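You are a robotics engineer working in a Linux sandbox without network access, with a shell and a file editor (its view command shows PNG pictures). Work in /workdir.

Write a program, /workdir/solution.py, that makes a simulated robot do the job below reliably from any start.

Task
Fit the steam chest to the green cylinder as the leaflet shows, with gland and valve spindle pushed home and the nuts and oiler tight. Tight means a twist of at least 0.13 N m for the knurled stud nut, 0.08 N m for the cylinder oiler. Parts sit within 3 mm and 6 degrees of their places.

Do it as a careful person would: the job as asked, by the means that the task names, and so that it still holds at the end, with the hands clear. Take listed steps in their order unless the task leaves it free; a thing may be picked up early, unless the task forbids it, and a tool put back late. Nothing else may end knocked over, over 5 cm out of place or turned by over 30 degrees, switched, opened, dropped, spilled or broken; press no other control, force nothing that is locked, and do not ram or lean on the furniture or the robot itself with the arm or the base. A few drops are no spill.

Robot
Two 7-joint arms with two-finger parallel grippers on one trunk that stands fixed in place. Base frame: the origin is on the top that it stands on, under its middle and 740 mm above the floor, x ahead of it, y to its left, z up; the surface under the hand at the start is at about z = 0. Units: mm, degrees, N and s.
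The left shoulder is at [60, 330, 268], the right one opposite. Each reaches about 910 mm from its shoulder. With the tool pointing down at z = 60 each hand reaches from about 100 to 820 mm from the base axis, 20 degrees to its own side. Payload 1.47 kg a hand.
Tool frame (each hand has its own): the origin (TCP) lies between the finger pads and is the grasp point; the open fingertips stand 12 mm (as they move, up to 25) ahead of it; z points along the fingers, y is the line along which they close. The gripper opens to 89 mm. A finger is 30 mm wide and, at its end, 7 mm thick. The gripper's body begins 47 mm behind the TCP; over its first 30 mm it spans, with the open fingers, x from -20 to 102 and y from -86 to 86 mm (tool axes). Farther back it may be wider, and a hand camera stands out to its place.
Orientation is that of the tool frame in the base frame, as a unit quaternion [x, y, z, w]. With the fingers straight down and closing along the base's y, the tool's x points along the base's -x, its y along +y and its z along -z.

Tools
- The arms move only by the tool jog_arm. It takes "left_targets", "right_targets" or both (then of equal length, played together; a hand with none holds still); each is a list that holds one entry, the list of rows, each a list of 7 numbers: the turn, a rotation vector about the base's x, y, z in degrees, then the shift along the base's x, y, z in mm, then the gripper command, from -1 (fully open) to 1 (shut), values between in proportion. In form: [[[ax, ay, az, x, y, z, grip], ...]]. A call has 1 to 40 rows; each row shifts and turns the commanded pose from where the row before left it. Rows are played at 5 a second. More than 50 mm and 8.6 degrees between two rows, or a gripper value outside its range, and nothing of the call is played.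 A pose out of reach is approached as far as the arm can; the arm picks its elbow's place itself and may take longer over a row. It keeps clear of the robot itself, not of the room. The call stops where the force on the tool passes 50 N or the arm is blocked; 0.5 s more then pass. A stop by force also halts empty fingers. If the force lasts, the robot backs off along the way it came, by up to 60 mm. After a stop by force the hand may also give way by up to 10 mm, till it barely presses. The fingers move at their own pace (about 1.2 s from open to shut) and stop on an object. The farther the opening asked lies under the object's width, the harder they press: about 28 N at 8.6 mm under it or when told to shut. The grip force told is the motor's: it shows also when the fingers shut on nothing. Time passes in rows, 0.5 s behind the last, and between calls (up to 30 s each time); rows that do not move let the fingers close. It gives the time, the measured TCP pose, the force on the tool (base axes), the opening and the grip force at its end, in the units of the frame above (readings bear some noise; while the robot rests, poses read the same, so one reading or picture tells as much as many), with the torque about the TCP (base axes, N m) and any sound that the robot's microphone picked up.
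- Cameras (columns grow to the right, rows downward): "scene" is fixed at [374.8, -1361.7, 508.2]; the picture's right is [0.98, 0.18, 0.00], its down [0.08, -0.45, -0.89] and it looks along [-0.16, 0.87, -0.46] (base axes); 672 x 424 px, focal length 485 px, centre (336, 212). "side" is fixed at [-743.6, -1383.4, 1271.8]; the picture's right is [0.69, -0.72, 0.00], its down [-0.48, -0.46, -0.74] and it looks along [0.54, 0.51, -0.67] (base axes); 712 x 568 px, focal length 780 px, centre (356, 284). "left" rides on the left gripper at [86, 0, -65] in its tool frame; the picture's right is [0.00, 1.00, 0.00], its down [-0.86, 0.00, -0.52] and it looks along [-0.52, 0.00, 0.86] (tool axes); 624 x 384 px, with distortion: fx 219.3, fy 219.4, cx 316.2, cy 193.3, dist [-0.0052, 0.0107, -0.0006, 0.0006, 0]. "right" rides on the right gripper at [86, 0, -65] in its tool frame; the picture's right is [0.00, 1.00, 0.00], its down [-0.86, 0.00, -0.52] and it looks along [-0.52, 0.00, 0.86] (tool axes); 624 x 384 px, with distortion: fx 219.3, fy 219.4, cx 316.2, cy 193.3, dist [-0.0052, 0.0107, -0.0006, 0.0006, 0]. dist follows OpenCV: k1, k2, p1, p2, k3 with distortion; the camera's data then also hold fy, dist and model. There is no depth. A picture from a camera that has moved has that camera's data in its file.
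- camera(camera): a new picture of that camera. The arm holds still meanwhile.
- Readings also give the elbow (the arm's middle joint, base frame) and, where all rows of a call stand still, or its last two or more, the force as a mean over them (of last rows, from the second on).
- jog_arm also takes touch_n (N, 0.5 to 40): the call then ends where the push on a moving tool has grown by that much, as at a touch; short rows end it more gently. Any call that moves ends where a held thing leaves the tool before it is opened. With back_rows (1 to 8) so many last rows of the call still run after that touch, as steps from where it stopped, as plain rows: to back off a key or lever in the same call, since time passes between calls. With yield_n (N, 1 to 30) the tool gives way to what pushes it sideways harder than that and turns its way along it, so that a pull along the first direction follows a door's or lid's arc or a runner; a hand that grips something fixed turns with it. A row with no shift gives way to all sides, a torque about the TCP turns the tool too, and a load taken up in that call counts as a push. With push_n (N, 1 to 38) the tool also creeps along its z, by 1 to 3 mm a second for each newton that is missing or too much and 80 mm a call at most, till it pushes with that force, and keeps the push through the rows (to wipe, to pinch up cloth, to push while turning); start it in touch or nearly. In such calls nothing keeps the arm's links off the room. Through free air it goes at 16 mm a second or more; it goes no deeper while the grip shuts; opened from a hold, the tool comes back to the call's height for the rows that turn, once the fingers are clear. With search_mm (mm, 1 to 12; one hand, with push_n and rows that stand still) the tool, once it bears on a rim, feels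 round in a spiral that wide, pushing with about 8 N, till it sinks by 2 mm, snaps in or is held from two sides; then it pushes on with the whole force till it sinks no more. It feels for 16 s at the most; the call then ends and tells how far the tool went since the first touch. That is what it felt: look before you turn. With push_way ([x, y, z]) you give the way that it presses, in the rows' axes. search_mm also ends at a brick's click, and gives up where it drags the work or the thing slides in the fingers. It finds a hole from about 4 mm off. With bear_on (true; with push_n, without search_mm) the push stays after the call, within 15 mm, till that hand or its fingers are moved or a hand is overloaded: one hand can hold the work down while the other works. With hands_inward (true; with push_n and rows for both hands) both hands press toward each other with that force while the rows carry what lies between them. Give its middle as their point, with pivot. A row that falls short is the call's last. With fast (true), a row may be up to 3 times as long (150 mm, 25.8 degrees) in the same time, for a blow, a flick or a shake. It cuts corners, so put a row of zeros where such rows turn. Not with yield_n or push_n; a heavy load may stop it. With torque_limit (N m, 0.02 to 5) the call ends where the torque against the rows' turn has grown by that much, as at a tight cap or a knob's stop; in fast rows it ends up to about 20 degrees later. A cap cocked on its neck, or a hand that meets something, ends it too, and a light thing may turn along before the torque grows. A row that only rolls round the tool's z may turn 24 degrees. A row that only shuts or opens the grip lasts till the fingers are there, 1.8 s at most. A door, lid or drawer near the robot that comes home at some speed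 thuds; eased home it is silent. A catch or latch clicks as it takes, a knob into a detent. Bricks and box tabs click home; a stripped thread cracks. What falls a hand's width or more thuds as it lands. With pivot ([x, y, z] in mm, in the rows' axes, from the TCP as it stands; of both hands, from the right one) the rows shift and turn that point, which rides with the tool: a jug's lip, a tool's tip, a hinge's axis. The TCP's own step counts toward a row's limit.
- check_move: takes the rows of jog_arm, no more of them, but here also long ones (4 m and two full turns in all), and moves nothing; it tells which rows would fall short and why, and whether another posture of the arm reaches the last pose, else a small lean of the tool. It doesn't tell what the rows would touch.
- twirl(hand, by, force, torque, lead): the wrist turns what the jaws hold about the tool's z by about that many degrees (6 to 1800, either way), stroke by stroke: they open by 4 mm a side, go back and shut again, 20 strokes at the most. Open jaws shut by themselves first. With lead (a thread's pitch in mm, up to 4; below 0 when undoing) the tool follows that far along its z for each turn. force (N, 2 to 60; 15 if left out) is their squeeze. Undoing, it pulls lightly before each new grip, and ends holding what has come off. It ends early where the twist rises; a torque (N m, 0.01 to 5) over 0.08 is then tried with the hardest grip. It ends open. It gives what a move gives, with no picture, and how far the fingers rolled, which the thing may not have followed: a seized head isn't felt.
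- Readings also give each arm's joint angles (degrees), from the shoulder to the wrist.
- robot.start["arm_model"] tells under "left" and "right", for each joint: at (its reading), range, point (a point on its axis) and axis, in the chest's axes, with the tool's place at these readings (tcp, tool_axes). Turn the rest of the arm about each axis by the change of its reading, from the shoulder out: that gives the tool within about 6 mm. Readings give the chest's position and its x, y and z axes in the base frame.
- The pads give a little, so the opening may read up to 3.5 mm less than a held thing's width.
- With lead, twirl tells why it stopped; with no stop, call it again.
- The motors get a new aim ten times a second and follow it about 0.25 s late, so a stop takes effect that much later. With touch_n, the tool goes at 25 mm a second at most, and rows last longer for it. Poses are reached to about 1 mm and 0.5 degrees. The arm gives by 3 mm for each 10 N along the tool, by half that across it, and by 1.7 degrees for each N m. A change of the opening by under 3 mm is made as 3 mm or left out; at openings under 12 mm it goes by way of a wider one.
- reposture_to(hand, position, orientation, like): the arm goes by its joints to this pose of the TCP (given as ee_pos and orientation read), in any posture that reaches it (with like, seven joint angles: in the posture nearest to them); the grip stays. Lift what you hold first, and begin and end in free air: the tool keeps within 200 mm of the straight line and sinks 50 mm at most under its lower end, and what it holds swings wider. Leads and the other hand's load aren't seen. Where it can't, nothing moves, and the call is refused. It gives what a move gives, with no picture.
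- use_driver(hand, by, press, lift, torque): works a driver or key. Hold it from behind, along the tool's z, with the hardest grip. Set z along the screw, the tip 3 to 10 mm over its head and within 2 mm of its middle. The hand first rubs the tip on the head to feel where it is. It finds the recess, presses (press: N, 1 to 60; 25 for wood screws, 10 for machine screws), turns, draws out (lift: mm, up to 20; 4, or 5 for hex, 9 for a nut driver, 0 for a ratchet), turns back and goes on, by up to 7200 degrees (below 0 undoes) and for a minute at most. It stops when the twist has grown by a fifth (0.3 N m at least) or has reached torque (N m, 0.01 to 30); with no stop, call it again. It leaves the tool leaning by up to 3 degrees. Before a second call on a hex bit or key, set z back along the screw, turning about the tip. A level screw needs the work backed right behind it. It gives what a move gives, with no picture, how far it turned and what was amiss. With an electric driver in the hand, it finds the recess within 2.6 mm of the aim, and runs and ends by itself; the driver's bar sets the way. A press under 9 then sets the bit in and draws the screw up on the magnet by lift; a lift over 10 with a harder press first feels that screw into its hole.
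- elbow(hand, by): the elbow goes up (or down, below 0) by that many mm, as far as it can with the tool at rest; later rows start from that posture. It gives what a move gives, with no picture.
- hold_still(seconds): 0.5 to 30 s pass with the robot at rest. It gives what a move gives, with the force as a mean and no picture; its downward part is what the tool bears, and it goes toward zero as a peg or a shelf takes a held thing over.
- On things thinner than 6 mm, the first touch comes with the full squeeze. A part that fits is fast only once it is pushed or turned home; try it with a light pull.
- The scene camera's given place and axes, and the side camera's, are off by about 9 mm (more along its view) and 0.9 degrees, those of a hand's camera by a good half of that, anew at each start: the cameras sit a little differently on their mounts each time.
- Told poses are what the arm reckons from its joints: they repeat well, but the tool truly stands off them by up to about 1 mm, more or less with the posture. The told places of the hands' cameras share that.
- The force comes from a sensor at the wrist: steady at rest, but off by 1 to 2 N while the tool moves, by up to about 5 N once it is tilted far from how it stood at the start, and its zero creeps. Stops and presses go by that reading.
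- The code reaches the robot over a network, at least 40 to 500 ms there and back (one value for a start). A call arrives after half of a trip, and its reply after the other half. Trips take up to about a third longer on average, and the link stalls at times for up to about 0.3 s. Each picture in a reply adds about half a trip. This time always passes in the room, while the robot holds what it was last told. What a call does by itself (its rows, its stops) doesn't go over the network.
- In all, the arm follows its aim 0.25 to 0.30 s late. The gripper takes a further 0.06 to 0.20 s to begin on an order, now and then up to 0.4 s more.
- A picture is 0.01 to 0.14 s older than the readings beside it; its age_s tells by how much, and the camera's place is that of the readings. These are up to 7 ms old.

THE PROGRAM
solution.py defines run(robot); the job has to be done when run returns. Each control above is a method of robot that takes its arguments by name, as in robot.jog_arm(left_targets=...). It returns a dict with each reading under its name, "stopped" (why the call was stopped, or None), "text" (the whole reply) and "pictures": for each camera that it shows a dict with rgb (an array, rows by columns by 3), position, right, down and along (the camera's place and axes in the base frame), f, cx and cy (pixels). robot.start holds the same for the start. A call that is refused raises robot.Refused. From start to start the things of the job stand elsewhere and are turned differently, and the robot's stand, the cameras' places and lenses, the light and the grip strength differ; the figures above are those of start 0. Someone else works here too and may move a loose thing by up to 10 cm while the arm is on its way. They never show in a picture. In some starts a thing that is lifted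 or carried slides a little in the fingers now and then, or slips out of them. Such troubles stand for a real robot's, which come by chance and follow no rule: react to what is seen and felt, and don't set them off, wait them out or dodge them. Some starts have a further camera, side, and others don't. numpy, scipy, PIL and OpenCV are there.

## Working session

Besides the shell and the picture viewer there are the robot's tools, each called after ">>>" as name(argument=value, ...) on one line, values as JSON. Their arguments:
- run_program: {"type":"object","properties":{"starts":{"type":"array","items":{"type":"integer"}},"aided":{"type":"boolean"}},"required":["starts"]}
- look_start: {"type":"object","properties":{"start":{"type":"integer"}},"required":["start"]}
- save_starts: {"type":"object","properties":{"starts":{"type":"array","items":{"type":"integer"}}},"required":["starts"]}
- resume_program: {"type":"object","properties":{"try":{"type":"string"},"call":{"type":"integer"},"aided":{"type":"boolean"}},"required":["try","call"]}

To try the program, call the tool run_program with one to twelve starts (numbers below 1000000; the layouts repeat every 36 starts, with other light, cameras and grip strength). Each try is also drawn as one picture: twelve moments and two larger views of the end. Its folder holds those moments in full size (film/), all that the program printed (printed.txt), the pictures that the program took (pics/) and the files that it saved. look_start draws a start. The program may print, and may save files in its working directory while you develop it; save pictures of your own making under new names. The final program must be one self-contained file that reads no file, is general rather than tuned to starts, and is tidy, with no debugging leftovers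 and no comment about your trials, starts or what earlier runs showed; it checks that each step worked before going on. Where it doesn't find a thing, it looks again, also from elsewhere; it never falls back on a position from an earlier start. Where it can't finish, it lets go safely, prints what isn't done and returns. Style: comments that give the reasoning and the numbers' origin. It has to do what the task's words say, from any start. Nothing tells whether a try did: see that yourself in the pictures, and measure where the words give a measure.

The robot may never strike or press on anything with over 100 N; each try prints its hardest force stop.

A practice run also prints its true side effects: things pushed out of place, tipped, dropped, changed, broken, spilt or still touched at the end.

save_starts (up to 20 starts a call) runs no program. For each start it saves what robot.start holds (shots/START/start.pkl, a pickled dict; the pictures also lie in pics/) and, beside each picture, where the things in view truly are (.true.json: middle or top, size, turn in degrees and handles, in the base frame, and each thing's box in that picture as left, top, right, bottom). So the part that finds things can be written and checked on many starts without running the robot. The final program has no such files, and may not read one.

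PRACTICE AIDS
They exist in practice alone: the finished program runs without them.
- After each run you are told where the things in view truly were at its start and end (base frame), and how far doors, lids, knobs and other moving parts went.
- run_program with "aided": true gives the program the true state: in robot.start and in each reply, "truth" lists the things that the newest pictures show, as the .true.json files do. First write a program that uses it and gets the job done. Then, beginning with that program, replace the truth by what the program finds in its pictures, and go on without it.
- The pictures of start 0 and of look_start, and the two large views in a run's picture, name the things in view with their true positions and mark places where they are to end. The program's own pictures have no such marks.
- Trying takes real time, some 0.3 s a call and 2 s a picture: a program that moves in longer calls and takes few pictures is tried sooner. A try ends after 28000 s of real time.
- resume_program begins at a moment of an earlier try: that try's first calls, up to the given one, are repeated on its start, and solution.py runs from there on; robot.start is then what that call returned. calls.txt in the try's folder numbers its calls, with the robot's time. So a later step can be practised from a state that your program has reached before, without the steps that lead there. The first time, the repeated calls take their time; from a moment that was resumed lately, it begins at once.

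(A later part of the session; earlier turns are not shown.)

```bash
cd /workdir && cat src/b_edges.py
```

```text
# ------------------------------------------------------------------------------------------
# Pictures, and poses from their edges
# ------------------------------------------------------------------------------------------
def camera_pose(picture):
    axes = np.array([picture["right"], picture["down"], picture["along"]], float).T
    return rigid(Rotation.from_matrix(axes).as_matrix(), picture["position"])


class View:
    """A picture from a hand's camera. The arm's current correction of the camera's mount is
    applied whenever the view is used, so earlier views gain from a later calibration."""

    def __init__(self, picture, arm):
        self.arm, self.rgb = arm, picture["rgb"]
        self.told = camera_pose(picture)
        self.tool = self.told @ inv(arm.told_mount)
        self.hand = Thing("hand", self.tool, hand_shape(round(arm.width), False))
        self.focal = np.array([picture["f"], picture.get("fy", picture["f"])], float)
        self.middle = np.array([picture["cx"], picture["cy"]], float)
        self.distortion = np.array(picture.get("dist", np.zeros(5)), float)
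        self.size = np.array(self.rgb.shape[1::-1])

    @property
    def camera(self):
        return self.told @ self.arm.mount_error

    def project(self, points):
        """Pixels of points that are given in the camera's frame."""
        depth = np.maximum(points[..., 2], 1.0)
        x, y = np.clip(points[..., 0] / depth, -3, 3), np.clip(points[..., 1] / depth, -3, 3)
        k1, k2, p1, p2, k3 = self.distortion[:5]
        r = np.minimum(x * x + y * y, 3.5)      # the lens model holds to the picture's corner
        radial = 1 + r * (k1 + r * (k2 + r * k3))
        return np.stack([x * radial + 2 * p1 * x * y + p2 * (r + 2 * x * x),
                         y * radial + 2 * p2 * x * y + p1 * (r + 2 * y * y)],
                        -1) * self.focal + self.middle

    def pixels(self, points):
        return self.project(apply(inv(self.camera), points))

    def inside(self, pixels, border=3):
        return ((pixels >= border) & (pixels < self.size - 1 - border)).all(-1)

    def rays(self, pixels):
        (fx, fy), (cx, cy) = self.focal, self.middle
        flat = cv2.undistortPoints(np.array(pixels, float).reshape(-1, 1, 2), np.array(
            [[fx, 0, cx], [0, fy, cy], [0, 0, 1]]), self.distortion)[:, 0]
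        return np.c_[flat, np.ones(len(flat))] @ self.camera[:3, :3].T

    def on_level(self, pixel, z):
        ray, eye = self.rays(pixel)[0], self.camera[:3, 3]
        return eye + ray * (z - eye[2]) / min(ray[2], -1e-3)

    def channels(self):
        """Brightness and two colour differences. Colour counts more, since shadows and
        highlights make edges in brightness that are no edges of a part."""
        r, g, b = cv2.split(cv2.GaussianBlur(self.rgb.astype(np.float32), (0, 0), 0.6))
        return [(r + g + b) / 3, 1.2 * (r - b), 2 * g - r - b]

    def grain(self):
        """Each pixel's edge as a complex number: twice the angle of its normal, and a size
        that levels off at 1 for a clear edge."""
        smooth = [cv2.GaussianBlur(c, (0, 0), 0.8) for c in self.channels]
        slopes = [cv2.Sobel(c, -1, 1, 0) / 8 + 1j * cv2.Sobel(c, -1, 0, 1) / 8 for c in smooth]
        energy = sum(np.abs(s) ** 2 for s in slopes)
        return sum(s * s for s in slopes) / (energy + 4 * np.sqrt(energy) + 4)

    def visible_edges(self, thing, others=()):
        """Points and directions, in the thing's frame, of those of its edges that show."""
        eye = self.camera[:3, 3]
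        own_eye = apply(inv(thing.pose), eye)
        points, ways = thing.shape.outline(own_eye)
        world = apply(thing.pose, points)
        shows = self.inside(self.pixels(world)) & ~thing.shape.hides(own_eye, points, -0.3)
        for other, grow in [(self.hand, 1.0)] + [(o, 0.3) for o in others if o is not thing]:
            back = inv(other.pose)
            shows &= ~other.shape.hides(apply(back, eye), apply(back, world), grow)
        return points[shows], ways[shows]

    def pixels_and_normals(self, at, points, ways):
        pixels = self.pixels(apply(at, points))
        along = unit(self.pixels(apply(at, points + 0.1 * ways)) - pixels)
        return pixels, along[:, ::-1] * (1, -1)

    def edges_near(self, pixels, normals, reach):
        """The offset of the clearest edge within reach along each normal, or NaN."""
        step = 0.25
        offsets = np.arange(-reach - 0.5, reach + 0.6, step)
        probe = pixels[:, None] + offsets[:, None] * normals[:, None]
        values = np.stack([map_coordinates(c, (probe[..., 1], probe[..., 0]), order=3,
                                           mode="nearest", prefilter=False)
                           for c in self.channels], -1)
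        slope, offsets = norm(values[:, 4:] - values[:, :-4], axis=2), offsets[2:-2]
        before, here, after = slope[:, :-2], slope[:, 1:-1], slope[:, 2:]
        peaks = (here >= before) & (here > after) & (here > 4)
        best = (peaks * here * np.exp(-(offsets[1:-1] / reach) ** 2)).argmax(1)
        i = np.arange(len(pixels))
        a, b, c = before[i, best], here[i, best], after[i, best]
        summit = offsets[best + 1] + step * 0.5 * (a - c) / np.minimum(a - 2 * b + c, -1e-6)
        return np.where(peaks[i, best], summit, np.nan)

    def support(self, thing, others=()):
        """The share of a thing's visible edges that the picture bears out within a pixel."""
        points, ways = self.visible_edges(thing, others)
        if len(points) < 8:
            return 0.0
        pixels, normals = self.pixels_and_normals(thing.pose, points, ways)
        column, row = pixels.round().astype(int).T
        aligned = (self.grain[row, column] * (normals @ (1, -1j)) ** 2).real > 0.15
        return float(np.mean(aligned & (np.abs(self.edges_near(pixels, normals, 2)) < 1)))

    def scan(self, thing, shifts, turns, others=()):
        """Try every shift with every turn (about the thing's middle, in the base's axes) and
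        move the thing to where its edges lie best on the picture's. Returns that score."""
        points, ways = self.visible_edges(thing, others)
        if len(points) < 8:
            return 0.0
        keep = np.linspace(0, len(points) - 1, min(len(points), 160)).astype(int)
        points, ways, shifts = points[keep], ways[keep], np.array(shifts, float)
        to_camera, centre, best = inv(self.camera), thing.centre, (-np.inf, None)
        for degrees in turns:
            at = rigid(turn(degrees), centre) @ pose(-centre) @ thing.pose
            normals = self.pixels_and_normals(at, points, ways)[1]
            pixels = self.project(apply(to_camera @ at, points)
                                  + (shifts @ to_camera[:3, :3].T)[:, None])
            column, row = np.moveaxis(np.clip(pixels + 0.5, 0, self.size - 1).astype(int), -1, 0)
            scores = (self.grain[row, column] * (normals @ (1, -1j)) ** 2).real.mean(1)
            if scores.max() > best[0]:
                best = scores.max(), moved(at, shifts[scores.argmax()])
        thing.pose = best[1]
        return float(best[0])


def lattice(*axes):
    """All sums of multiples of some directions; each is given as (direction, range, step)."""
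    lines = [np.arange(-reach, reach + step / 2, step)[:, None] * way for way, reach, step in axes]
    return np.array([sum(parts) for parts in itertools.product(*lines)])


def fit_edges(views, spreads, others=(), reaches=(3, 2, 1.5), mount_spread=None):
    """Move things until their edges lie on the pictures' edges.

    spreads gives for each thing how far it is expected to be off: three shifts and three
    turns in its own axes, or a matrix whose columns are such motions. A fitted part moves
    with the cylinder as well. With mount_spread the camera's mount is corrected too."""
    things = list(spreads)
    starts = [thing.pose for thing in things]
    motions = [np.diag(s) if np.ndim(s) == 1 else np.array(s) for s in spreads.values()]
    arm = views[0].arm
    if mount_spread is not None:
        starts.append(arm.mount_error)
        motions.append(np.diag(mount_spread))
    ends = np.cumsum([m.shape[1] for m in motions])
    everything = things + [o for o in others if o not in spreads]

    def place(x):
        steps = [motion @ part for motion, part in zip(motions, np.split(x, ends[:-1]))]
        poses = [start @ rigid(turn(step[3:]), step[:3]) for start, step in zip(starts, steps)]
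        carried = np.eye(4)
        for thing, start, at in zip(things, starts, poses):
            if thing.kind == "cylinder":
                carried = at @ inv(start)
            thing.pose = at if thing.seat is None else carried @ at
        if mount_spread is not None:
            arm.mount_error = poses[-1]

    def misses(x, matches):
        place(x)
        return np.concatenate([((view.pixels(apply(thing.pose, points)) - found) * normals).sum(1)
                               for view, thing, points, found, normals in matches])

    x = np.zeros(ends[-1])
    for reach in reaches:
        matches = []
        for view, thing in itertools.product(views, things):
            points, ways = view.visible_edges(thing, everything)
            pixels, normals = view.pixels_and_normals(thing.pose, points, ways)
            offsets = view.edges_near(pixels, normals, reach)
            ok = np.isfinite(offsets)
            matches.append((view, thing, points[ok],
                            pixels[ok] + offsets[ok, None] * normals[ok], normals[ok]))
        miss = misses(x, matches)
        slopes = np.array([(misses(x + 0.01 * e, matches) - miss) / 0.01
                           for e in np.eye(len(x))]).T
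        step = np.zeros(len(x))
        for scale in reach * np.array([0.6, 0.4, 0.3, 0.25, 0.25, 0.25]):
            # Neighbouring points share their errors, so each counts as if good to 0.7 pixels.
            weights = 1 / (1 + ((miss + slopes @ step) / scale) ** 2) / 0.7 ** 2
            step = -np.linalg.solve(slopes.T * weights @ slopes + np.eye(len(x)),
                                    slopes.T @ (weights * miss) + x)
        x += step
        place(x)


def calibrate(views, anchor):
    """Correct the camera's mount from views of one thing that lies level on the bench, taken
    with the wrist turned different ways. Returns how well the views then agree with it."""
    arm, rows, seen = views[0].arm, [], []
    guess = anchor.pose
    for view in views:
        copy = anchor.at(guess)
        # The mount is off by up to 15 mm, and so was the camera that found the thing.
        view.scan(copy, lattice((X, 28, 2), (Y, 28, 2), (Z, 16, 4)), lattice((Z, 4, 4)))
        fit_edges([view], {copy: [3, 3, 3, 1, 1, 3]}, reaches=(4, 3, 2, 1.5))
        if view.support(copy) > 0.5:
            # It seems to lie off its true place by the mount's shift, turned with the camera.
            rows.append(np.c_[np.eye(3)[:, :2], -view.camera[:3, :3]])
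            seen.append((view, copy))
    if len(seen) < 3:
        return 0.0
    seeming = np.concatenate([copy.centre - anchor.centre * Z for _, copy in seen])
    x = np.linalg.lstsq(np.vstack(rows), seeming, rcond=0.02)[0]
    arm.mount_error = arm.mount_error @ pose(x[2:])
    anchor.pose = moved(anchor.pose, (*(x[:2] - anchor.centre[:2]), 0),
                        difference(anchor.pose, seen[0][1].pose)[1] * Z)
    views = [view for view, _ in seen]
    fit_edges(views, {anchor: [3, 3, 0, 0, 0, 2]}, reaches=(5, 4, 3, 2, 1.5, 1.5),
              mount_spread=[5, 5, 5, 1, 1, 1])
    return min(view.support(anchor) for view in views)
```

```bash
cd /workdir && cat src/d_motion.py
```

```text
# ------------------------------------------------------------------------------------------
# Moving the arms
# ------------------------------------------------------------------------------------------
class Setback(Exception):
    """A step did not go as planned. It may be tried again."""


class Dropped(Setback):
    """What the hand held has left the fingers."""


DOWN = pose(pitch=180)


def tool_pose(xyz, yaw, lean=0, roll=0):
    """Fingers down. At yaw 0 the camera is on the side of -x; a lean lowers the camera."""
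    return pose(xyz, yaw, -lean, roll) @ DOWN


def attitude(tool):
    """Yaw, lean and roll, as tool_pose takes them."""
    return Rotation.from_matrix((tool @ DOWN)[:3, :3]).as_euler("ZYX", degrees=True) * (1, -1, 1)


class Ground:
    """The height of all that stands on the bench, on a millimetre grid. The hands come from
    above, so this is all that is needed to keep them clear."""
    CORNER, SIZE = np.array([-300, -1300]), np.array([1200, 2600])
    RING = np.array([(0, 0)] + [(np.cos(a), np.sin(a)) for a in np.arange(8) * np.pi / 4])

    def __init__(self, things, heights=None):
        self.z = np.zeros(self.SIZE, np.float32)
        solids = [apply(t.pose, corners) for t in things for _, corners, _ in t.shape.solids]
        for corners in sorted(solids, key=lambda c: c[:, 2].max()):
            cells = ((corners[:, :2] - self.CORNER)[:, ::-1] * 16).astype(np.int32)
            cv2.fillConvexPoly(self.z, cv2.convexHull(cells), corners[:, 2].max(), shift=4)
        if heights is not None:
            np.maximum(self.z, heights, out=self.z)

    def height(self, points, margin=0):
        """The greatest height within margin of each point."""
        cells = points[..., None, :2] + margin * self.RING - self.CORNER + 0.5
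        i, j = np.moveaxis(np.clip(cells, 0, self.SIZE - 1).astype(int), -1, 0)
        return self.z[i, j].max(-1)

    def room(self, points, margin):
        """How far the points may sink, if they keep margin away from things sideways."""
        return float((points[:, 2] - self.height(points, margin)).min())


class Arm:
    CRUISE = 200        # an empty hand's height: 25 mm of finger and 15 to spare over the oiler

    def __init__(self, robot, side):
        self.robot, self.side, self.reply = robot, side, robot.start
        model = robot.start["arm_model"][side]
        self.shoulder = np.add(robot.start["chest position"], model["point"][0])
        self.roll_sign = np.sign(np.dot(model["axis"][6], model["tool_axes"][2]))
        self.told_mount = inv(self.tool) @ camera_pose(robot.start["pictures"][side])
        self.mount_error = np.eye(4)
        self.aim, self.landings = self.tool, 1      # the pose that the motors were last told
        self.opening = FULL_OPENING
        self.holding = self.in_hand = None          # a Thing, and its pose in the tool frame
        self.parked = self.calibrated = False

    @property
    def tool(self):
        rotation = Rotation.from_quat(self.reply[self.side + "_orientation"]).as_matrix()
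        return rigid(rotation, self.reply[self.side + "_ee_pos"])

    @property
    def width(self):
        return self.reply[self.side + "_width"]

    @property
    def force(self):
        return np.array(self.reply[self.side + "_force"], float)

    @property
    def twist(self):
        """The torque on the tool about its own z."""
        return float(np.dot(self.reply[self.side + "_wrist_torque"], self.tool[:3, 2]))

    @property
    def roll(self):
        """The last joint's angle, counted about the tool's z."""
        return self.roll_sign * self.reply[self.side + "_joint angles"][6]

    def look(self):
        return View(self.robot.camera(camera=self.side)["pictures"][self.side], self)

    def rows(self, start, poses, step, angle):
        grip = float(np.clip(1 - 2 * self.opening / FULL_OPENING, -1, 1))
        rows = []
        for a, b in zip([start] + poses, poses):
            shift, degrees = difference(a, b)
            count = max(1, int(np.ceil(max(norm(shift) / step, norm(degrees) / angle) - 1e-6)))
            rows += [[*map(float, np.r_[degrees, shift] / count), grip]] * count
        return rows

    def take_reply(self, reply, touching):
        """Keep track of the commanded pose. The joints move in steps, so single readings
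        scatter by 0.3 mm about it; in free air their running mean tells it better."""
        self.reply, self.parked = reply, False
        shift, degrees = difference(self.aim, self.tool)
        fell_short = not touching and (norm(shift) > 4 or norm(degrees) > 2)
        if reply["stopped"] or fell_short:
            self.aim, self.landings = self.tool, 0
        elif not touching:
            self.landings = min(self.landings + 1, 5)
            self.aim = moved(self.aim, shift / self.landings, degrees / self.landings)
        if self.holding:
            self.holding.pose = self.tool @ self.in_hand
            if "left the tool" in (reply["stopped"] or ""):
                raise Dropped(f"the {self.holding.kind} slipped out of the fingers")
        if "passed its limit" in (reply["stopped"] or ""):
            raise Setback("the hand met something")
        if fell_short and not reply["stopped"]:
            raise Setback("the arm fell short of its aim")

    def move(self, *poses, step=40, angle=8, touching=False, **options):
        """Go through the poses in straight lines. Returns why the call ended early, or None."""
        rows = self.rows(self.aim, list(poses), step, angle)
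        for first in range(0, len(rows), 40):
            for row in rows[first:first + 40]:
                self.aim = moved(self.aim, row[3:6], row[:3])
            reply = self.robot.jog_arm(**{self.side + "_targets": [rows[first:first + 40]]},
                                       **options)
            self.take_reply(reply, touching)
            if reply["stopped"]:
                return reply["stopped"]
        return None

    def shift(self, by, **options):
        return self.move(moved(self.aim, by), **options)

    def grip(self, opening):
        self.opening = float(np.clip(opening, 0, FULL_OPENING))
        self.move(self.aim, touching=True)

    def can_follow(self, poses):
        """Ask the robot whether the arm reaches all of these poses, one after the other."""
        for step in (60, 120, 240):     # check_move takes long rows, but no more than 40
            kept = [self.aim]
            for here, following in zip(poses, poses[1:]):
                (shift, degrees), onward = difference(kept[-1], here), difference(here, following)
                corner = min(norm(shift), norm(onward[0])) > 3 and \
                    angle_between(shift, onward[0]) > 50
                if corner or norm(shift) + 2 * norm(degrees) > step:
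                    kept.append(here)
            if len(kept) <= 40:
                rows = self.rows(self.aim, kept[1:] + poses[-1:], 1e4, 180)
                try:
                    reply = self.robot.check_move(**{self.side + "_targets": [rows]})
                except self.robot.Refused:
                    return False
                return "fall short" not in reply["text"]
        return False

    def usual_roll(self, tool):
        """About where the last joint stands at a pose, with the elbow up."""
        return wrap(heading(tool[:3, 3] - self.shoulder) + 180 - attitude(tool)[0])

    def out_in_the_open(self, place):
        """A place moved ahead until the hand can turn freely there: 260 mm from the arm's
        own column, 200 mm from the other arm's and from the pole at the origin."""
        place = np.array(place, float)
        x, y = self.shoulder[:2]
        for column_x, column_y, radius in ((x, y, 260), (x, -y, 200), (0, 0, 200)):
            if abs(place[1] - column_y) < radius:
                place[0] = max(place[0], column_x + np.sqrt(radius ** 2
                                                            - (place[1] - column_y) ** 2))
        return place

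    def routes(self, start, roll, goal, ground, body, cruise=0):
        """Ways from start to goal, one for each way round that the wrist may have: each is a
        list of poses and the wrist's roll at its end. The hand leaves the columns before it
        turns, and keeps its body (points in the tool frame) 15 mm clear of the ground."""
        a, b = (np.r_[m[:3, 3], attitude(m)] for m in (start, goal))
        usual = roll + wrap(self.usual_roll(start) - roll)
        swing = wrap(heading(b[:3] - self.shoulder) - heading(a[:3] - self.shoulder))
        final = self.usual_roll(goal)
        finals = [f for f in (final, final - 360 * np.sign(final)) if abs(f) < 215]
        for final in sorted(finals, key=lambda f: abs(f - usual) * (abs(f) < 185) + 9 * abs(f)
                            * (abs(f) >= 185)):
            b[3] = a[3] + swing - (final - usual)
            turning = abs(b[3] - a[3]) > 30
            stops, open_legs = [a, b], []
            if turning or norm(b[:2] - a[:2]) > 110:
                leave, enter = self.out_in_the_open(a), self.out_in_the_open(b)
                upright = [g * (1, 1, 1, 1, 0, 0) if turning and abs(g[4]) > 20 else g
                           for g in (leave, enter)]
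                stops, open_legs = [a, leave, *upright, enter, b], [1, 2, 3]
            places, in_the_open = [a], [False]
            for leg, (p, q) in enumerate(zip(stops, stops[1:])):
                count = int(np.ceil(max(norm((q - p)[:2]) / 36, norm((q - p)[3:]) / 7.6)))
                for t in np.arange(1, count + 1) / max(count, 1):
                    place = p + (q - p) * t
                    places.append(self.out_in_the_open(place) if leg in open_legs else place)
                    in_the_open.append(leg in open_legs)
            places = np.array(places)
            places[:, 2] = self.heights(places, np.array(in_the_open), a[2], b[2], ground, body,
                                        cruise)
            poses = [tool_pose(p[:3], *p[3:]) for p in places]
            yield poses[int(places[0, 2] < a[2] + 1):] + [goal] * int(
                places[-1, 2] > b[2] + 0.01 or len(places) == 1), final

    @staticmethod
    def heights(places, in_the_open, first, last, ground, body, cruise):
        """The tool's height along a way. The arm cuts corners by some 30 mm, so it rises that
        much ahead of a high thing, and it does not dip between two of them."""
        run = np.r_[0, np.cumsum(norm(np.diff(places[:, :2], axis=0), axis=1))]
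        needed = np.array([15 - ground.room(apply(tool_pose(p[:3] * (1, 1, 0), *p[3:]), body), 15)
                           for p in places])
        apart = np.abs(run[:, None] - run)
        z = (needed - 1.5 * np.maximum(apart - 36, 0)).max(1)
        z[[0, -1]] = needed[[0, -1]]
        climb = np.minimum(first + 1.5 * run, last + 1.5 * (run[-1] - run))
        z = np.maximum(z, np.where(in_the_open, np.minimum(climb, cruise), 0))
        z = np.maximum(z, np.maximum(first - 1.2 * run, last - 1.2 * (run[-1] - run)))
        return np.minimum(np.maximum.accumulate(z), np.maximum.accumulate(z[::-1])[::-1])

    def body(self, load=None):
        """Points on the hand, and on a load (a Thing in the tool frame)."""
        points = hand_shape(round(self.opening)).skin
        if load is None and self.holding:
            load = self.holding.at(self.in_hand)
        return points if load is None else np.vstack([points, apply(load.pose, load.shape.skin)])

    def travel(self, goal, ground, then=()):
        """Go to a pose over whatever lies between; False if the arm can't, or can't go on to
        the poses in then. A load is carried low, so that it can't fall far."""
        cruise = 0 if self.holding else self.CRUISE
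        for poses, _ in self.routes(self.aim, self.roll, goal, ground, self.body(), cruise):
            if self.can_follow(poses + list(then)):
                stopped = self.move(*poses, step=49, angle=8.5)
                if stopped:
                    raise Setback(stopped)
                return True
        return False

    def strain(self, tool):
        """How awkward a pose is likely to be for this arm; infinite if it is out of reach.
        The last joint lies 247 mm behind the TCP and reaches 724 mm from the shoulder."""
        wrist = apply(tool, (0, 0, -247)) - self.shoulder
        radius = norm(wrist[:2])
        stretch = np.hypot(radius - 76, wrist[2]) + 76
        if stretch > 730 or radius < 150:
            return np.inf
        return (0.3 * max(0, 250 - radius) + 0.3 * max(0, stretch - 620) + 0.02 * radius
                + 0.6 * max(0, abs(self.usual_roll(tool)) - 140))
```

```bash
cd /workdir && cat dev/lib.py dev/shim.py dev/t34.py dev/n3.py dev/lay.py dev/mp.py
```

```text
import glob,pickle,sys,os,json,time
src=''.join(open(f).read() for f in sorted(glob.glob('/workdir/src/*.py')))
open('/tmp/prog.py','w').write(src)
exec(compile(src,'/tmp/prog.py','exec'))
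np.set_printoptions(precision=2,suppress=True,linewidth=170)
MOUNT=rigid(Rotation.from_matrix(np.array([[0,1,0],[-.857,0,-.515],[-.515,0,.857]]).T).as_matrix(),[86,0,-65])
class FakeArm:
    def __init__(s,side='right',width=89): s.side=side; s.width=width; s.told_mount=MOUNT; s.mount_error=np.eye(4)
def ypr(m):
    return Rotation.from_matrix(m[:3,:3]).as_euler('ZYX',degrees=True)
def ps(m): return np.r_[m[:3,3],ypr(m)]
def overlay(v,things,k=4,pad=10,others=(),wire=False,box=None,txt=None):
    U=[];W=[]
    for t in things:
        P,T=v.visible_edges(t,list(things)+list(others)); U.append(v.pixels(apply(t.pose,P))); W.append(v.pixels(apply(t.pose,t.shape.corners)))
    u=np.vstack(U); w=np.vstack(W)
    a=np.clip(w.min(0).astype(int)-pad,0,v.size-8); b=np.clip(w.max(0).astype(int)+pad,a+8,v.size)
    if box is not None: a=np.array(box[:2]); b=np.array(box[2:])
    if k is None: k=max(1,min(8,int(min(470/(b-a)[0],470/(b-a)[1])*4)/4))
    im=cv2.resize(v.rgb[a[1]:b[1],a[0]:b[0],::-1],None,fx=k,fy=k,interpolation=cv2.INTER_CUBIC)
    if wire:
        for t in things:
            for c,C,_ in t.shape.solids:
                h=cv2.convexHull((((v.pixels(apply(t.pose,C))-a+.5)*k-.5)*16).astype(np.int32)); cv2.polylines(im,[h],True,(0,255,255),1,16,4)
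    for p in (u-a+.5)*k-.5: cv2.circle(im,(int(p[0]*16),int(p[1]*16)),20,(0,0,255),-1,16,4)
    if txt: cv2.putText(im,txt,(3,14),0,.45,(255,255,255),1,16)
    return im
def grid(ims,nc,fn='/workdir/dev/m.png'):
    h=max(i.shape[0] for i in ims); w=max(i.shape[1] for i in ims)
    nr=-(-len(ims)//nc); M=np.zeros((nr*h,nc*w,3),np.uint8)
    for k,i in enumerate(ims): M[k//nc*h:k//nc*h+i.shape[0],k%nc*w:k%nc*w+i.shape[1]]=i
    cv2.imwrite(fn,M)
KIND={'green cylinder':'cylinder','copper gasket':'gasket','slide valve':'valve','steam chest':'chest','brass gland':'gland','valve spindle':'spindle','chest cover':'cover','knurled stud nut':'nut','cylinder oiler':'oiler','gasket rack':'rack','spindle rest':'rest'}
def from_truth(t):
    k=KIND.get(t['name'])
    if not k: return None
    R=pose(yaw=t['yaw'])
    if k=='oiler' and t['tilt']>45: R=pose(yaw=t['yaw']+180,pitch=86)
    mid=SHAPES[k].middle if k!='cylinder' else np.array([19,0,65])
    R[:3,3]=np.array(t['centre'])-R[:3,:3]@mid
    return Thing(k,R)
def load(run,cal=True):
    A={'left':FakeArm('left'),'right':FakeArm('right')}; V=[]
    for f in sorted(glob.glob(f'/workdir/runs/{run}/v*.pkl')):
        d=pickle.load(open(f,'rb')); a=A[d['side']]; a.width=d.get('width',89); a.told_mount=d.get('told_mount',MOUNT)
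        if 'mount_error' in d: a.mount_error=d['mount_error']
        p=dict(d['picture']); p['rgb']=cv2.imdecode(p['rgb'],1); v=View(p,a); v.d=d; v.n=int(f[-8:-4]); v.truth=[x for x in map(from_truth,d['truth'] or []) if x]; v.run=run; V.append(v)
    f=f'/workdir/runs/{run}/cal.pkl'
    if cal and os.path.exists(f):
        for h,m in pickle.load(open(f,'rb')).items(): A[h].mount_error=m
    return V,A
def world(V):
    o={}
    for v in V:
        for t in v.truth: o[(t.kind,tuple(t.centre.round()))]=t
    return list(o.values())


# ---- dev shim ----
import pickle, time as _time, os as _os
np.set_printoptions(precision=2, suppress=True, linewidth=170)
def ps(m): return np.r_[m[:3,3],Rotation.from_matrix(m[:3,:3]).as_euler('ZYX',degrees=True)]
def tp(m): return np.r_[m[:3,3],attitude(m)]
KIND={'green cylinder':'cylinder','copper gasket':'gasket','slide valve':'valve','steam chest':'chest','brass gland':'gland','valve spindle':'spindle','chest cover':'cover','knurled stud nut':'nut','cylinder oiler':'oiler','gasket rack':'rack','spindle rest':'rest'}
def from_truth(t):
    k=KIND.get(t['name'])
    if not k: return None
    R=pose(yaw=t['yaw'])
    if k=='oiler' and t['tilt']>45: R=pose(yaw=t['yaw']+180,pitch=86)
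    mid=SHAPES[k].middle if k!='cylinder' else np.array([19,0,65])
    R[:3,3]=np.array(t['centre'])-R[:3,:3]@mid
    return Thing(k,R)
class Spy:
    def __init__(s,r):
        s.r=r; s.start=r.start; s.Refused=r.Refused; s.n=0; s.log=open('log.txt','w'); s.truth=r.start.get('truth',[]); s.clock=0; s.t0=_time.time(); s.arms={}; s.npic=0; s.job=None
    def note(s,*a): print(*a,file=s.log,flush=True)
    def __getattr__(s,name):
        f=getattr(s.r,name)
        def call(**k):
            s.n+=1
            try: r=f(**k)
            except s.Refused as e:
                s.note(s.n,name,'REFUSED',e); raise
            s.clock=r.get('clock',s.clock)
            if r.get('truth'): s.truth=r['truth']
            h=k.get('hand') or k.get('camera') or ('left' if 'left_targets' in k else 'right')
            o={a:(np.round(b,2).tolist() if not isinstance(b,(str,bool)) else b) for a,b in k.items() if 'targets' not in a and a not in('hand','camera')}
            if name=='camera':
                a=s.arms.get(h); s.npic+=1
                d={'picture':r['pictures'][h],'truth':r.get('truth'),'side':h}
                if a: d.update(width=a.width,told_mount=a.told_mount,mount_error=a.mount_error,holding=a.holding and a.holding.kind,in_hand=a.in_hand)
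                j=getattr(s,'job',None)
                if j: d['things']=[(t.kind,t.pose,t.seat) for t in j.things]
                ok,png=cv2.imencode('.png',d['picture']['rgb']); d['picture']=dict(d['picture'],rgb=png)
                pickle.dump(d,open('v%04d.pkl'%s.n,'wb')); s.note(s.n,'camera',h)
            elif name=='check_move': s.note(s.n,'check',h,len(k[h+'_targets'][0]),r['text'][:170].replace('\n',' '))
            elif h+'_ee_pos' in r:
                m=rigid(Rotation.from_quat(r[h+'_orientation']).as_matrix(),r[h+'_ee_pos']); a=s.arms.get(h)
                ex=[l for l in r['text'].split('\n') if not l.startswith(('left','right','chest','clock','stopped','stops so','joints allow'))]
                s.note(s.n,'%.0fs'%s.clock,name[:5],h[0],len(k[h+'_targets'][0]) if h+'_targets' in k else '',o or '',tp(m).round(1),'e',(m[:3,3]-a.aim[:3,3]).round(1) if a else '','F',r[h+'_force'],'T',r[h+'_wrist_torque'],'w',r[h+'_width'],'J7',r[h+'_joint angles'][6],(r['stopped'] or '')[:100],ex or '')
            return r
        return call
def run(robot):
    spy=Spy(robot); A={h:Arm(spy,h) for h in ('left','right')}; spy.arms=A
    g=Ground([]); seen={}
    def look(a):
        v=a.look()
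        for t in spy.truth:
            x=from_truth(t)
            if x: seen[(x.kind,tuple(t['centre']))]=x
        return v
    def park(a):
        if not a.parked:
            print('park',a.travel(tool_pose((160,np.sign(a.shoulder[1])*690,300),180+np.sign(a.shoulder[1])*60),g)); a.parked=True
    park(A['right'])
    for h,s in (('left',1),('right',-1)):
        a=A[h]
        for y in (115,345,575,805):
            cyl=[t for t in seen.values() if t.kind=='cylinder']
            if y>400 and cyl and abs(s*y-cyl[0].pose[1,3])>600: continue
            if y>400 and not cyl and s>0: continue
            print(h,y,a.travel(tool_pose((330,s*y,250),180+s*90,-20),g)); look(a)
        if h=='left': park(a)
    for h in ('right','left'):
        a=A[h]; g=Ground(list(seen.values()))
        c=[t for t in seen.values() if t.kind=='cylinder'][0]
        if norm(c.centre[:2]-a.shoulder[:2])>620: c=min([t for t in seen.values() if t.kind in('gasket','chest','cover')],key=lambda t:abs(norm(t.centre[:2]-a.shoulder[:2])-400))
        az=heading(c.centre-a.shoulder); top=160 if c.kind=='cylinder' else c.centre[2]+100
        for yaw,side in ((90,-40),(90,40),(180,0),(270,0)):
            p=tool_pose((*c.pose[:2,3],top),az+yaw)@pose((-10,side,0)); print('cal',c.kind,a.travel(p,g)); look(a)
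        for t in list(seen.values()):
            r=norm(t.centre[:2]-a.shoulder[:2])
            if t.kind in('gland','valve','spindle','oiler','chest','cover') and (t.centre[1]>0)==(h=='left'):
                for lean in (0,20,35):
                    p=tool_pose((*t.centre[:2],95),heading(t.centre-a.shoulder)+180+(40 if lean==0 else 0),lean)
                    if a.travel(p,g): look(a); break
        park(a)
    print('real',_time.time()-spy.t0)
from lib import *
for run in sys.argv[1:]:
    V,A=load(run,False); T=world(V)
    for h in A:
        vs=[v for v in V if v.arm.side==h and 110<v.tool[2,3]<170][:4]
        a=min(T,key=lambda t:norm(t.pose[:2,3]-np.mean([v.tool[:2,3] for v in vs],0))+50*(t.kind=='rack')); b=a.at(moved(a.pose,(8,-9,0),(0,0,2))); t0=time.time()
        s=calibrate(vs,b); print(run,h,a.kind,round(s,2),ps(b.pose)-ps(a.pose),ps(A[h].mount_error),round(time.time()-t0,1),vs[0].focal)
    pickle.dump({h:A[h].mount_error for h in A},open(f'/workdir/runs/{run}/cal.pkl','wb'))
V=[load(r)[0] for r in sys.argv[1:]]
grid([cv2.resize(v.rgb[:,:,::-1],None,fx=.75,fy=.75,interpolation=cv2.INTER_AREA) for vs in V[:4] for v in [v for v in vs if v.tool[2,3]>240][-4:]],4)
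import json,pickle,glob,numpy as np
def things(s):
    out=[]
    for f in glob.glob(f'/workdir/shots/{s}/pics/*.true.json'):
        for t in json.load(open(f))['things']:
            if not any(o['name']==t['name'] and o['centre']==t['centre'] for o in out): out.append(t)
    return out
if __name__=='__main__':
  for s in range(36):
    T=things(s); st=pickle.load(open(f'/workdir/shots/{s}/start.pkl','rb'))
    print('==',s,list(st['pictures']),'L',st['left_ee_pos'],'R',st['right_ee_pos'],'scene',st['pictures']['scene']['position'], st['pictures']['left']['rgb'].shape, st['pictures']['left']['f'])
    print('   '+'; '.join(f"{t['name'].split()[-1]} {t['centre'][0]:.0f},{t['centre'][1]:.0f} y{t['yaw']:.0f}"+(f" t{t['tilt']}" if t['tilt'] else '') for t in sorted(T,key=lambda t:t['name'])))
import cv2,numpy as np,sys
# montage: nc scale files...
nc=int(sys.argv[1]); sc=float(sys.argv[2]); crop=None; fs=sys.argv[3:]
if fs[0].startswith('c='): crop=[int(a) for a in fs[0][2:].split(',')]; fs=fs[1:]
ims=[]
for f in fs:
    im=cv2.imread(f)
    if crop: im=im[crop[1]:crop[3],crop[0]:crop[2]]
    im=cv2.resize(im,None,fx=sc,fy=sc,interpolation=cv2.INTER_CUBIC if sc>1 else cv2.INTER_AREA)
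    cv2.putText(im,f.split('/')[-1][:-4],(5,18),0,.6,(0,0,255),2); ims.append(im)
h=max(i.shape[0] for i in ims); w=max(i.shape[1] for i in ims)
nr=-(-len(ims)//nc); M=np.zeros((nr*h,nc*w,3),np.uint8)
for k,i in enumerate(ims): M[k//nc*h:k//nc*h+i.shape[0],k%nc*w:k%nc*w+i.shape[1]]=i
cv2.imwrite('/workdir/dev/m.png',M)
```

```bash
cd /workdir && cat dev/n4.py; python dev/lay.py | grep -v "^==" | head -40 | cut -c1-420; ls runs/035_start0 | head -60; ls shots | head -50 | tr '\n' ' '
```

```text
from lib import *
def chroma(v):
    L=np.log(cv2.GaussianBlur(v.rgb.astype(np.float32),(0,0),.7)+4); r,g,b=cv2.split(L)
    F=np.dstack([r-b,2*g-r-b,(r+g+b)/3]); S=F[:340:3,::3].reshape(-1,3)
    c=S[(S[:,0]<-.12)&(S[:,1]<.2)]
    m=np.median(c,0)
    for _ in range(3): m=np.median(S[norm((S-m)*[1,1,.2],axis=1)<.15],0)
    return F-m,m
names=['mat','green','steel','brass','copper','bronze','wood']; D={n:[] for n in names}; M=[]
for run in sys.argv[1:]:
    V,A=load(run)
    for v in V:
        F,m=chroma(v); M.append(m); lab=np.zeros(F.shape[:2],np.uint8)
        for t in sorted(v.truth,key=lambda t:t.centre[2])+[v.hand]:
            for c,C,_ in t.shape.solids:
                u=v.pixels(apply(t.pose,C)); cv2.fillConvexPoly(lab,cv2.convexHull((u*16).astype(np.int32)),names.index(c) if c else 99,8,4)
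        ys,xs=np.mgrid[:384:4,:624:4]; ry=v.rays(np.c_[xs.ravel(),ys.ravel()]); e=v.camera[:3,3]; P=e+ry*(-e[2]/np.minimum(ry[:,2:],-1e-3))
        cy=[t for t in world(V) if t.kind=='cylinder'][0].pose[1,3]
        ok=cv2.resize(((P[:,0]>130)&(P[:,0]<430)&(P[:,1]<cy+380)&(P[:,1]>cy-500)).reshape(ys.shape).astype(np.uint8),(624,384),interpolation=0)
        for i,n in enumerate(names):
            k=cv2.erode((lab==i).astype(np.uint8),np.ones((3,3) if i else (9,9)))
            if i==0: k&=ok
            x=F[k>0]
            if len(x): D[n].append(x[np.random.choice(len(x),min(len(x),150))])
print('mat abs',np.percentile(M,[0,10,50,90,100],axis=0).T)
cols=[(255,80,0),(0,200,0),(200,200,200),(0,255,255),(0,0,255),(255,0,255),(0,120,200)]
im=np.zeros((500,1500,3),np.uint8)
for n,c in zip(names,cols):
    x=np.vstack(D[n]); print(n,len(x),*np.percentile(x,[3,20,50,80,97],axis=0).T)
    x=x[np.random.choice(len(x),3000)]
    for p in x:
        cv2.circle(im,(int(100+p[0]*280),int(330-p[1]*250)),0,c,-1); cv2.circle(im,(int(850+p[0]*280),int(280-p[2]*170)),0,c,-1)
for o,oy,s in ((100,330,250),(850,280,170)):
    for k in np.arange(0,2.1,.5): cv2.line(im,(int(o+k*280),0),(int(o+k*280),500),(60,60,60))
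    for k in np.arange(-1,1.6,.5): cv2.line(im,(o-100,int(oy-k*s)),(o+600,int(oy-k*s)),(60,60,60) if k else (120,120,120))
cv2.imwrite('m.png',im)
   gland 203,-331 y115; cover 373,-343 y100; gasket 180,-193 y-80; gasket 274,-177 y-80; oiler 68,-787 y15 t86; cap 381,5 y-90; bush 356,80 y-90; nut 441,65 y-90; nut 373,-879 y-91; nut 186,-572 y-175; nut 353,-837 y57; nut 269,-718 y-98; valve 175,-475 y32; rest 115,-688 y-117; chest 90,-546 y-114; spindle 117,-686 y-117 t15
   gland 458,-149 y120; cover 367,289 y-88; gasket 338,426 y-89; gasket 434,427 y-89; oiler 342,-30 y-76 t86; cap 381,605 y-90; rack 386,427 y-89; cylinder 296,96 y-90; nut 398,-52 y-10; nut 168,-207 y66; nut 186,-156 y-127; nut 184,-17 y116; leaflet 596,157 y-91; valve 220,320 y-33; chest 162,66 y41; spindle 98,-102 y-102 t15
   gland 323,-354 y119; cover 429,-310 y-108; gasket 154,67 y-100; gasket 249,50 y-100; oiler 382,-403 y152 t86; rack 202,58 y-100; cylinder 296,-204 y-90; nut 109,-398 y63; nut 387,-48 y86; nut 463,-526 y104; nut 71,-519 y10; leaflet 600,-211 y-88; valve 453,2 y-2; rest 204,-477 y-109; chest 117,-194 y-13; spindle 205,-475 y-109 t15
   gland 106,-561 y-25; cover 417,-287 y-43; gasket 296,-99 y-117; gasket 382,-143 y-117; oiler 91,-673 y87 t86; cap 381,105 y-90; bush 356,180 y-90; rack 339,-121 y-117; nut 218,-610 y-157; nut 154,-501 y-131; nut 397,-439 y-45; nut 380,-642 y-67; valve 474,-52 y33; chest 113,-168 y112; spoke 256,125 y1; spindle 272,-578 y-92 t15
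   gland 294,-80 y159; cover 418,-303 y-67; gasket 151,141 y-111; gasket 240,108 y-111; oiler 189,-238 y45 t86; cylinder 296,-204 y-90; nut 207,-118 y31; nut 324,-470 y-73; nut 289,-425 y-33; nut 394,-419 y-115; leaflet 601,-168 y-91; valve 119,-235 y-7; rest 178,-356 y-70; chest 438,-135 y103; spindle 178,-352 y-70 t15
   gland 337,-248 y81; cover 332,-135 y-175; gasket 208,308 y-84; gasket 303,318 y-84; oiler 440,-246 y30 t86; rack 255,313 y-84; cylinder 296,-4 y-90; nut 471,-3 y140; nut 140,20 y61; nut 409,60 y-169; nut 244,-230 y-122; leaflet 610,1 y-90; valve 186,191 y128; rest 280,-327 y-91; chest 375,160 y-134; spindle 280,-324 y-91 t15
   gland 295,-309 y-133; cover 415,61 y86; gasket 260,311 y-66; gasket 347,350 y-66; oiler 184,-403 y-109 t86; rack 304,330 y-66; cylinder 296,-4 y-90; nut 367,-121 y-16; nut 197,-22 y7; nut 156,-119 y-116; nut 203,-189 y21; leaflet 601,-12 y-90; valve 350,158 y67; rest 283,-166 y-113; chest 131,162 y-1; spindle 285,-164 y-113 t15
   gland 231,-424 y96; cover 426,21 y-20; gasket 211,353 y-96; gasket 306,343 y-96; oiler 313,-317 y44 t86; rack 259,348 y-96; cylinder 296,-4 y-90; nut 362,-239 y-150; nut 378,-128 y-49; nut 386,148 y-72; nut 209,-3 y-26; leaflet 601,25 y-92; valve 108,22 y-36; rest 208,-296 y-83; chest 153,117 y-48; spindle 209,-293 y-83 t15
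   gland 111,-86 y-71; cover 91,99 y-53; gasket 275,239 y-79; gasket 369,256 y-79; oiler 300,-160 y133 t86; rack 322,247 y-79; cylinder 296,-4 y-90; nut 376,-71 y-110; nut 266,-304 y134; nut 201,-66 y-150; nut 410,145 y152; leaflet 575,84 y-88; valve 198,48 y-130; rest 230,-214 y-79; chest 409,7 y92; spindle 230,-211 y-79 t15
   gland 392,-4 y155; cover 408,163 y-177; gasket 302,287 y-63; gasket 387,331 y-63; oiler 294,-158 y-13 t86; cap 381,505 y-90; rack 344,309 y-63; cylinder 296,-4 y-90; nut 83,80 y-102; nut 312,-280 y147; nut 261,162 y160; nut 262,-207 y-48; leaflet 596,-4 y-92; valve 171,-6 y-137; chest 155,185 y145; spindle 117,-203 y-67 t15
   gland 459,-164 y163; cover 266,-42 y79; gasket 246,115 y-103; gasket 340,93 y-103; oiler 87,-498 y95 t86; rack 293,104 y-103; cylinder 296,-204 y-90; nut 355,-351 y-154; nut 383,-281 y103; nut 308,-351 y85; nut 274,-412 y-4; leaflet 604,-152 y-92; valve 335,192 y86; rest 197,-423 y-81; chest 94,-129 y149; spindle 197,-420 y-81 t15
   gland 422,-236 y12; cover 342,85 y-87; gasket 186,223 y-91; gasket 282,222 y-91; oiler 344,-462 y60 t86; cap 381,405 y-90; rack 234,223 y-91; cylinder 296,-104 y-90; nut 494,-282 y104; nut 211,-35 y-91; nut 148,-364 y146; nut 201,-145 y123; leaflet 598,-18 y-90; valve 468,246 y174; chest 420,-87 y-125; spindle 214,-368 y-69 t15
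   gland 364,-385 y177; cover 357,-164 y-156; gasket 167,-13 y-73; gasket 259,15 y-73; oiler 84,-550 y3 t86; gear -44,-985 y-56; rack 213,1 y-73; gear 81,-990 y-73; nut 265,-585 y106; nut 264,-675 y-173; nut 407,-489 y-71; nut 344,-497 y165; valve 272,-472 y48; rest 175,-593 y-85; chest 159,-191 y46; spindle 175,-590 y-85 t15
   gland 197,-180 y177; cover 386,75 y97; gasket 328,263 y-119; gasket 411,215 y-119; oiler 353,-352 y4 t86; rack 370,239 y-119; cylinder 296,-104 y-90; nut 404,-109 y-80; nut 520,-329 y49; nut 194,-81 y43; nut 180,-277 y-164; leaflet 597,-5 y-92; valve 146,-32 y61; rest 199,-367 y-118; chest 236,51 y16; spindle 201,-365 y-118 t15
   gland 428,-311 y-97; cover 413,63 y-161; gasket 119,131 y-121; gasket 201,82 y-121; oiler 308,-407 y-77 t86; cylinder 296,-104 y-90; nut 364,-220 y-8; nut 208,-175 y-1; nut 185,-112 y94; nut 242,-251 y140; leaflet 608,-176 y-90; valve 318,87 y137; rest 215,-362 y-101; chest 168,-39 y-175; spindle 216,-359 y-101 t15
   gland 331,-453 y-71; cover 390,-130 y102; gasket 171,-20 y-91; gasket 267,-21 y-91; oiler 331,-400 y-82 t86; cap 331,155 y-90; gear -44,-985 y-56; gear 81,-990 y-73; nut 336,-353 y-2; nut 215,-547 y21; nut 212,-613 y-62; nut 163,-456 y139; valve 205,-179 y-144; rest 62,-513 y-120; chest 77,-161 y-129; spindle 64,-511 y-120 t15
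   gland 535,-208 y-34; cover 445,251 y-98; gasket 205,318 y-67; gasket 293,356 y-67; oiler 384,-307 y101 t86; cap 381,505 y-90; rack 249,337 y-67; cylinder 296,-4 y-90; nut 174,-2 y-77; nut 125,-60 y105; nut 278,-248 y-59; nut 426,-90 y-21; leaflet 594,61 y-90; valve 277,189 y123; chest 423,96 y-175; spindle 108,-178 y-89 t15
   gland 438,-398 y36; cover 443,36 y-80; gasket 116,66 y-96; gasket 211,56 y-96; oiler 376,-276 y99 t86; rack 163,61 y-96; cylinder 296,-204 y-90; nut 449,-84 y-21; nut 150,-197 y145; nut 385,-114 y-34; nut 271,-498 y-87; leaflet 595,-255 y-92; valve 178,-263 y-55; rest 169,-473 y-70; chest 175,-114 y-29; spindle 169,-470 y-70 t15
   gland 358,-73 y-32; cover 353,128 y-89; gasket 230,350 y-95; gasket 326,342 y-95; oiler 141,-3 y43 t86; rack 278,346 y-95; cylinder 246,46 y-90; nut 347,-363 y-41; nut 323,-173 y-74; nut 361,37 y-148; nut 418,23 y14; leaflet 541,91 y-90; valve 401,211 y-78; rest 221,-153 y-79; chest 22,127 y59; spindle 221,-150 y-79 t15
   gland 379,-221 y-126; cover 452,172 y-3; gasket 225,229 y-84; gasket 320,239 y-84; oiler 390,-94 y-78 t86; cap 381,405 y-90; rack 273,234 y-84; cylinder 296,-104 y-90; nut 209,-462 y-120; nut 446,-58 y150; nut 471,-382 y-56; nut 186,-132 y64; leaflet 602,-102 y-90; valve 528,238 y-78; chest 288,81 y141; spindle 191,-351 y-106 t15
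   gland 333,-365 y-154; cover 404,176 y-51; gasket 363,335 y-99; gasket 458,320 y-99; oiler 384,-57 y120 t86; rack 410,328 y-99; cylinder 296,-4 y-90; nut 364,-142 y172; nut 184,-27 y40; nut 438,-174 y119; nut 119,-108 y49; leaflet 598,20 y-88; valve 98,30 y-113; rest 288,-264 y-123; chest 155,133 y-66; spindle 290,-261 y-123 t15
   gland 113,-96 y82; cover 380,-47 y-37; gasket 293,180 y-107; gasket 385,151 y-107; oiler 38,-144 y-153 t86; rack 339,166 y-107; cylinder 246,-154 y-90; nut 237,-282 y132; nut 384,-145 y-138; nut 160,-65 y166; nut 104,-189 y-105; leaflet 554,-208 y-89; valve 429,45 y97; rest 214,-402 y-65; chest 117,49 y-7; spindle 214,-399 y-65 t15
   gland 410,-177 y-24; cover 160,-196 y-175; gasket 139,15 y-89; gasket 235,17 y-89; oiler 56,-438 y77 t86; rack 187,16 y-89; cylinder 296,-304 y-90; nut 201,-298 y108; nut 450,-126 y-115; nut 392,-126 y178; nut 307,-421 y-29; leaflet 600,-396 y-93; valve 339,14 y72; rest 248,-621 y-106; chest 468,26 y-38; spindle 250,-619 y-106 t15
   gland 198,61 y-43; cover 361,143 y97; gasket 306,271 y-94; gasket 402,264 y-94; oiler 385,18 y-107 t86; rack 354,267 y-94; cylinder 296,-4 y-90; nut 100,-105 y-109; nut 299,-274 y83; nut 505,-263 y26; nut 107,-252 y48; leaflet 559,117 y-91; valve 137,410 y36; rest 355,-169 y-98; chest 194,149 y-157; spindle 356,-166 y-98 t15
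   gland 211,-604 y-92; cover 419,-337 y-54; gasket 257,-138 y-88; gasket 353,-134 y-88; oiler 362,-890 y141 t86; cap 381,55 y-90; bush 356,130 y-90; nut 441,115 y-90; nut 437,-422 y50; nut 157,-677 y-35; nut 138,-610 y162; nut 164,-430 y129; board 356,130 y-90; valve 333,-44 y90; chest 277,-263 y-46; spindle 302,-621 y-53 t15
   gland 142,-582 y18; cover 329,-158 y-5; gasket 245,53 y-93; gasket 341,49 y-93; oiler 196,-447 y145 t86; gear 6,-935 y-56; rack 293,51 y-93; gear 131,-940 y-73; nut 189,-301 y62; nut 341,-528 y120; nut 440,-398 y-100; nut 382,-667 y164; valve 199,-222 y-55; rest 287,-570 y-87; chest 130,-97 y154; spindle 287,-567 y-87 t15
   gland 491,-192 y92; cover 426,99 y-126; gasket 251,312 y-125; gasket 329,257 y-125; oiler 334,-179 y-169 t86; rack 290,285 y-125; cylinder 296,96 y-90; nut 454,-1 y-26; nut 216,119 y28; nut 204,-150 y-136; nut 215,43 y-15; leaflet 607,79 y-89; valve 361,-93 y133; rest 270,-159 y-83; chest 132,464 y-93; spindle 271,-156 y-83 t15
   gland 116,-210 y21; cover 486,143 y22; gasket 216,122 y-85; gasket 312,130 y-85; oiler 300,-376 y85 t86; cap 381,305 y-90; rack 264,126 y-85; cylinder 296,-204 y-90; nut 231,-335 y-53; nut 205,-237 y-129; nut 167,-161 y10; nut 488,-491 y-56; leaflet 608,-175 y-89; valve 373,-61 y21; chest 176,-27 y44; spindle 148,-447 y-101 t15
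   gland 68,-146 y98; cover 520,177 y-10; gasket 111,190 y-82; gasket 206,203 y-82; oiler 281,-387 y178 t86; rack 158,197 y-82; cylinder 296,-104 y-90; nut 286,-233 y113; nut 229,-246 y66; nut 152,-218 y158; nut 172,-151 y130; leaflet 567,-129 y-87; valve 411,-39 y122; rest 226,-375 y-90; chest 140,15 y132; spindle 227,-372 y-90 t15
   gland 145,48 y-127; cover 311,133 y-177; gasket 207,301 y-64; gasket 293,343 y-64; oiler 236,-139 y-62 t86; cap 381,505 y-90; bush 356,580 y-90; cylinder 296,-4 y-90; nut 441,565 y-90; nut 517,-256 y-98; nut 422,-164 y32; nut 329,-311 y-62; nut 37,-190 y-147; valve 415,-86 y-3; chest 157,161 y134; spindle 310,-196 y-109 t15
   gland 429,-373 y42; cover 392,-279 y89; gasket 164,11 y-122; gasket 245,-40 y-122; oiler 288,-651 y53 t86; cap 381,155 y-90; gear 6,-985 y-56; gear 131,-990 y-73; nut 338,-600 y108; nut 212,-700 y-19; nut 234,-617 y100; nut 206,-432 y168; valve 205,-273 y-54; rest 102,-581 y-114; chest 215,-183 y33; spindle 104,-579 y-114 t15
   gland 447,-230 y-41; cover 126,-209 y-32; gasket 248,164 y-111; gasket 337,129 y-111; oiler 320,-417 y14 t86; rack 293,147 y-111; cylinder 296,-204 y-90; nut 421,-102 y-52; nut 265,-453 y94; nut 261,-399 y-61; nut 380,-247 y-112; leaflet 591,-238 y-91; valve 341,-25 y68; rest 129,-455 y-116; chest 130,-15 y23; spindle 131,-453 y-116 t15
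   gland 85,101 y98; cover 307,203 y11; gasket 202,330 y-75; gasket 295,354 y-75; oiler 331,-236 y-79 t86; cylinder 296,-4 y-90; nut 384,-113 y-129; nut 402,-264 y162; nut 370,-25 y-180; nut 506,-231 y-167; valve 145,198 y44; chest 122,-19 y93; spoke 256,681 y1; spoke 256,642 y0; spoke 256,603 y-1; spindle 111,-181 y-85 t15
   gland 457,-23 y-30; cover 408,82 y107; gasket 239,314 y-79; gasket 334,331 y-79; oiler 122,-242 y-42 t86; rack 287,323 y-79; cylinder 296,-4 y-90; nut 366,-122 y61; nut 175,-52 y174; nut 205,157 y108; nut 200,62 y73; leaflet 610,48 y-90; valve 451,191 y-150; rest 260,-174 y-74; chest 81,131 y127; spindle 260,-171 y-74 t15
   gland 195,-490 y-79; cover 224,-188 y-65; gasket 296,-5 y-88; gasket 392,-1 y-88; oiler 176,-754 y-101 t86; cap 381,155 y-90; rack 344,-3 y-88; nut 165,-404 y159; nut 269,-466 y-134; nut 213,-302 y-8; nut 421,-387 y89; leaflet 564,-227 y-92; valve 61,-113 y99; rest 232,-625 y-68; chest 75,-511 y152; spindle 232,-622 y-68 t15
   gland 403,-299 y-90; cover 467,333 y28; gasket 176,202 y-106; gasket 268,177 y-106; oiler 162,-283 y119 t86; rack 222,190 y-106; cylinder 296,-4 y-90; nut 308,-145 y-86; nut 70,-53 y90; nut 87,11 y-25; nut 250,-166 y-77; leaflet 600,15 y-90; valve 291,294 y-24; rest 287,-276 y-66; chest 434,-54 y129; spindle 286,-273 y-66 t15
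cal.pkl
calls.txt
film
film.png
log.txt
pics
printed.txt
solution.py
v0005.pkl
v0008.pkl
v0013.pkl
v0016.pkl
v0019.pkl
v0022.pkl
v0025.pkl
v0028.pkl
v0031.pkl
v0034.pkl
v0037.pkl
v0040.pkl
v0043.pkl
v0046.pkl
v0049.pkl
v0052.pkl
v0057.pkl
v0060.pkl
v0063.pkl
v0066.pkl
0 1 10 11 12 13 14 15 16 17 18 19 2 20 21 22 23 24 25 26 27 28 29 3 30 31 32 33 34 35 4 5 6 7 8 9 
```

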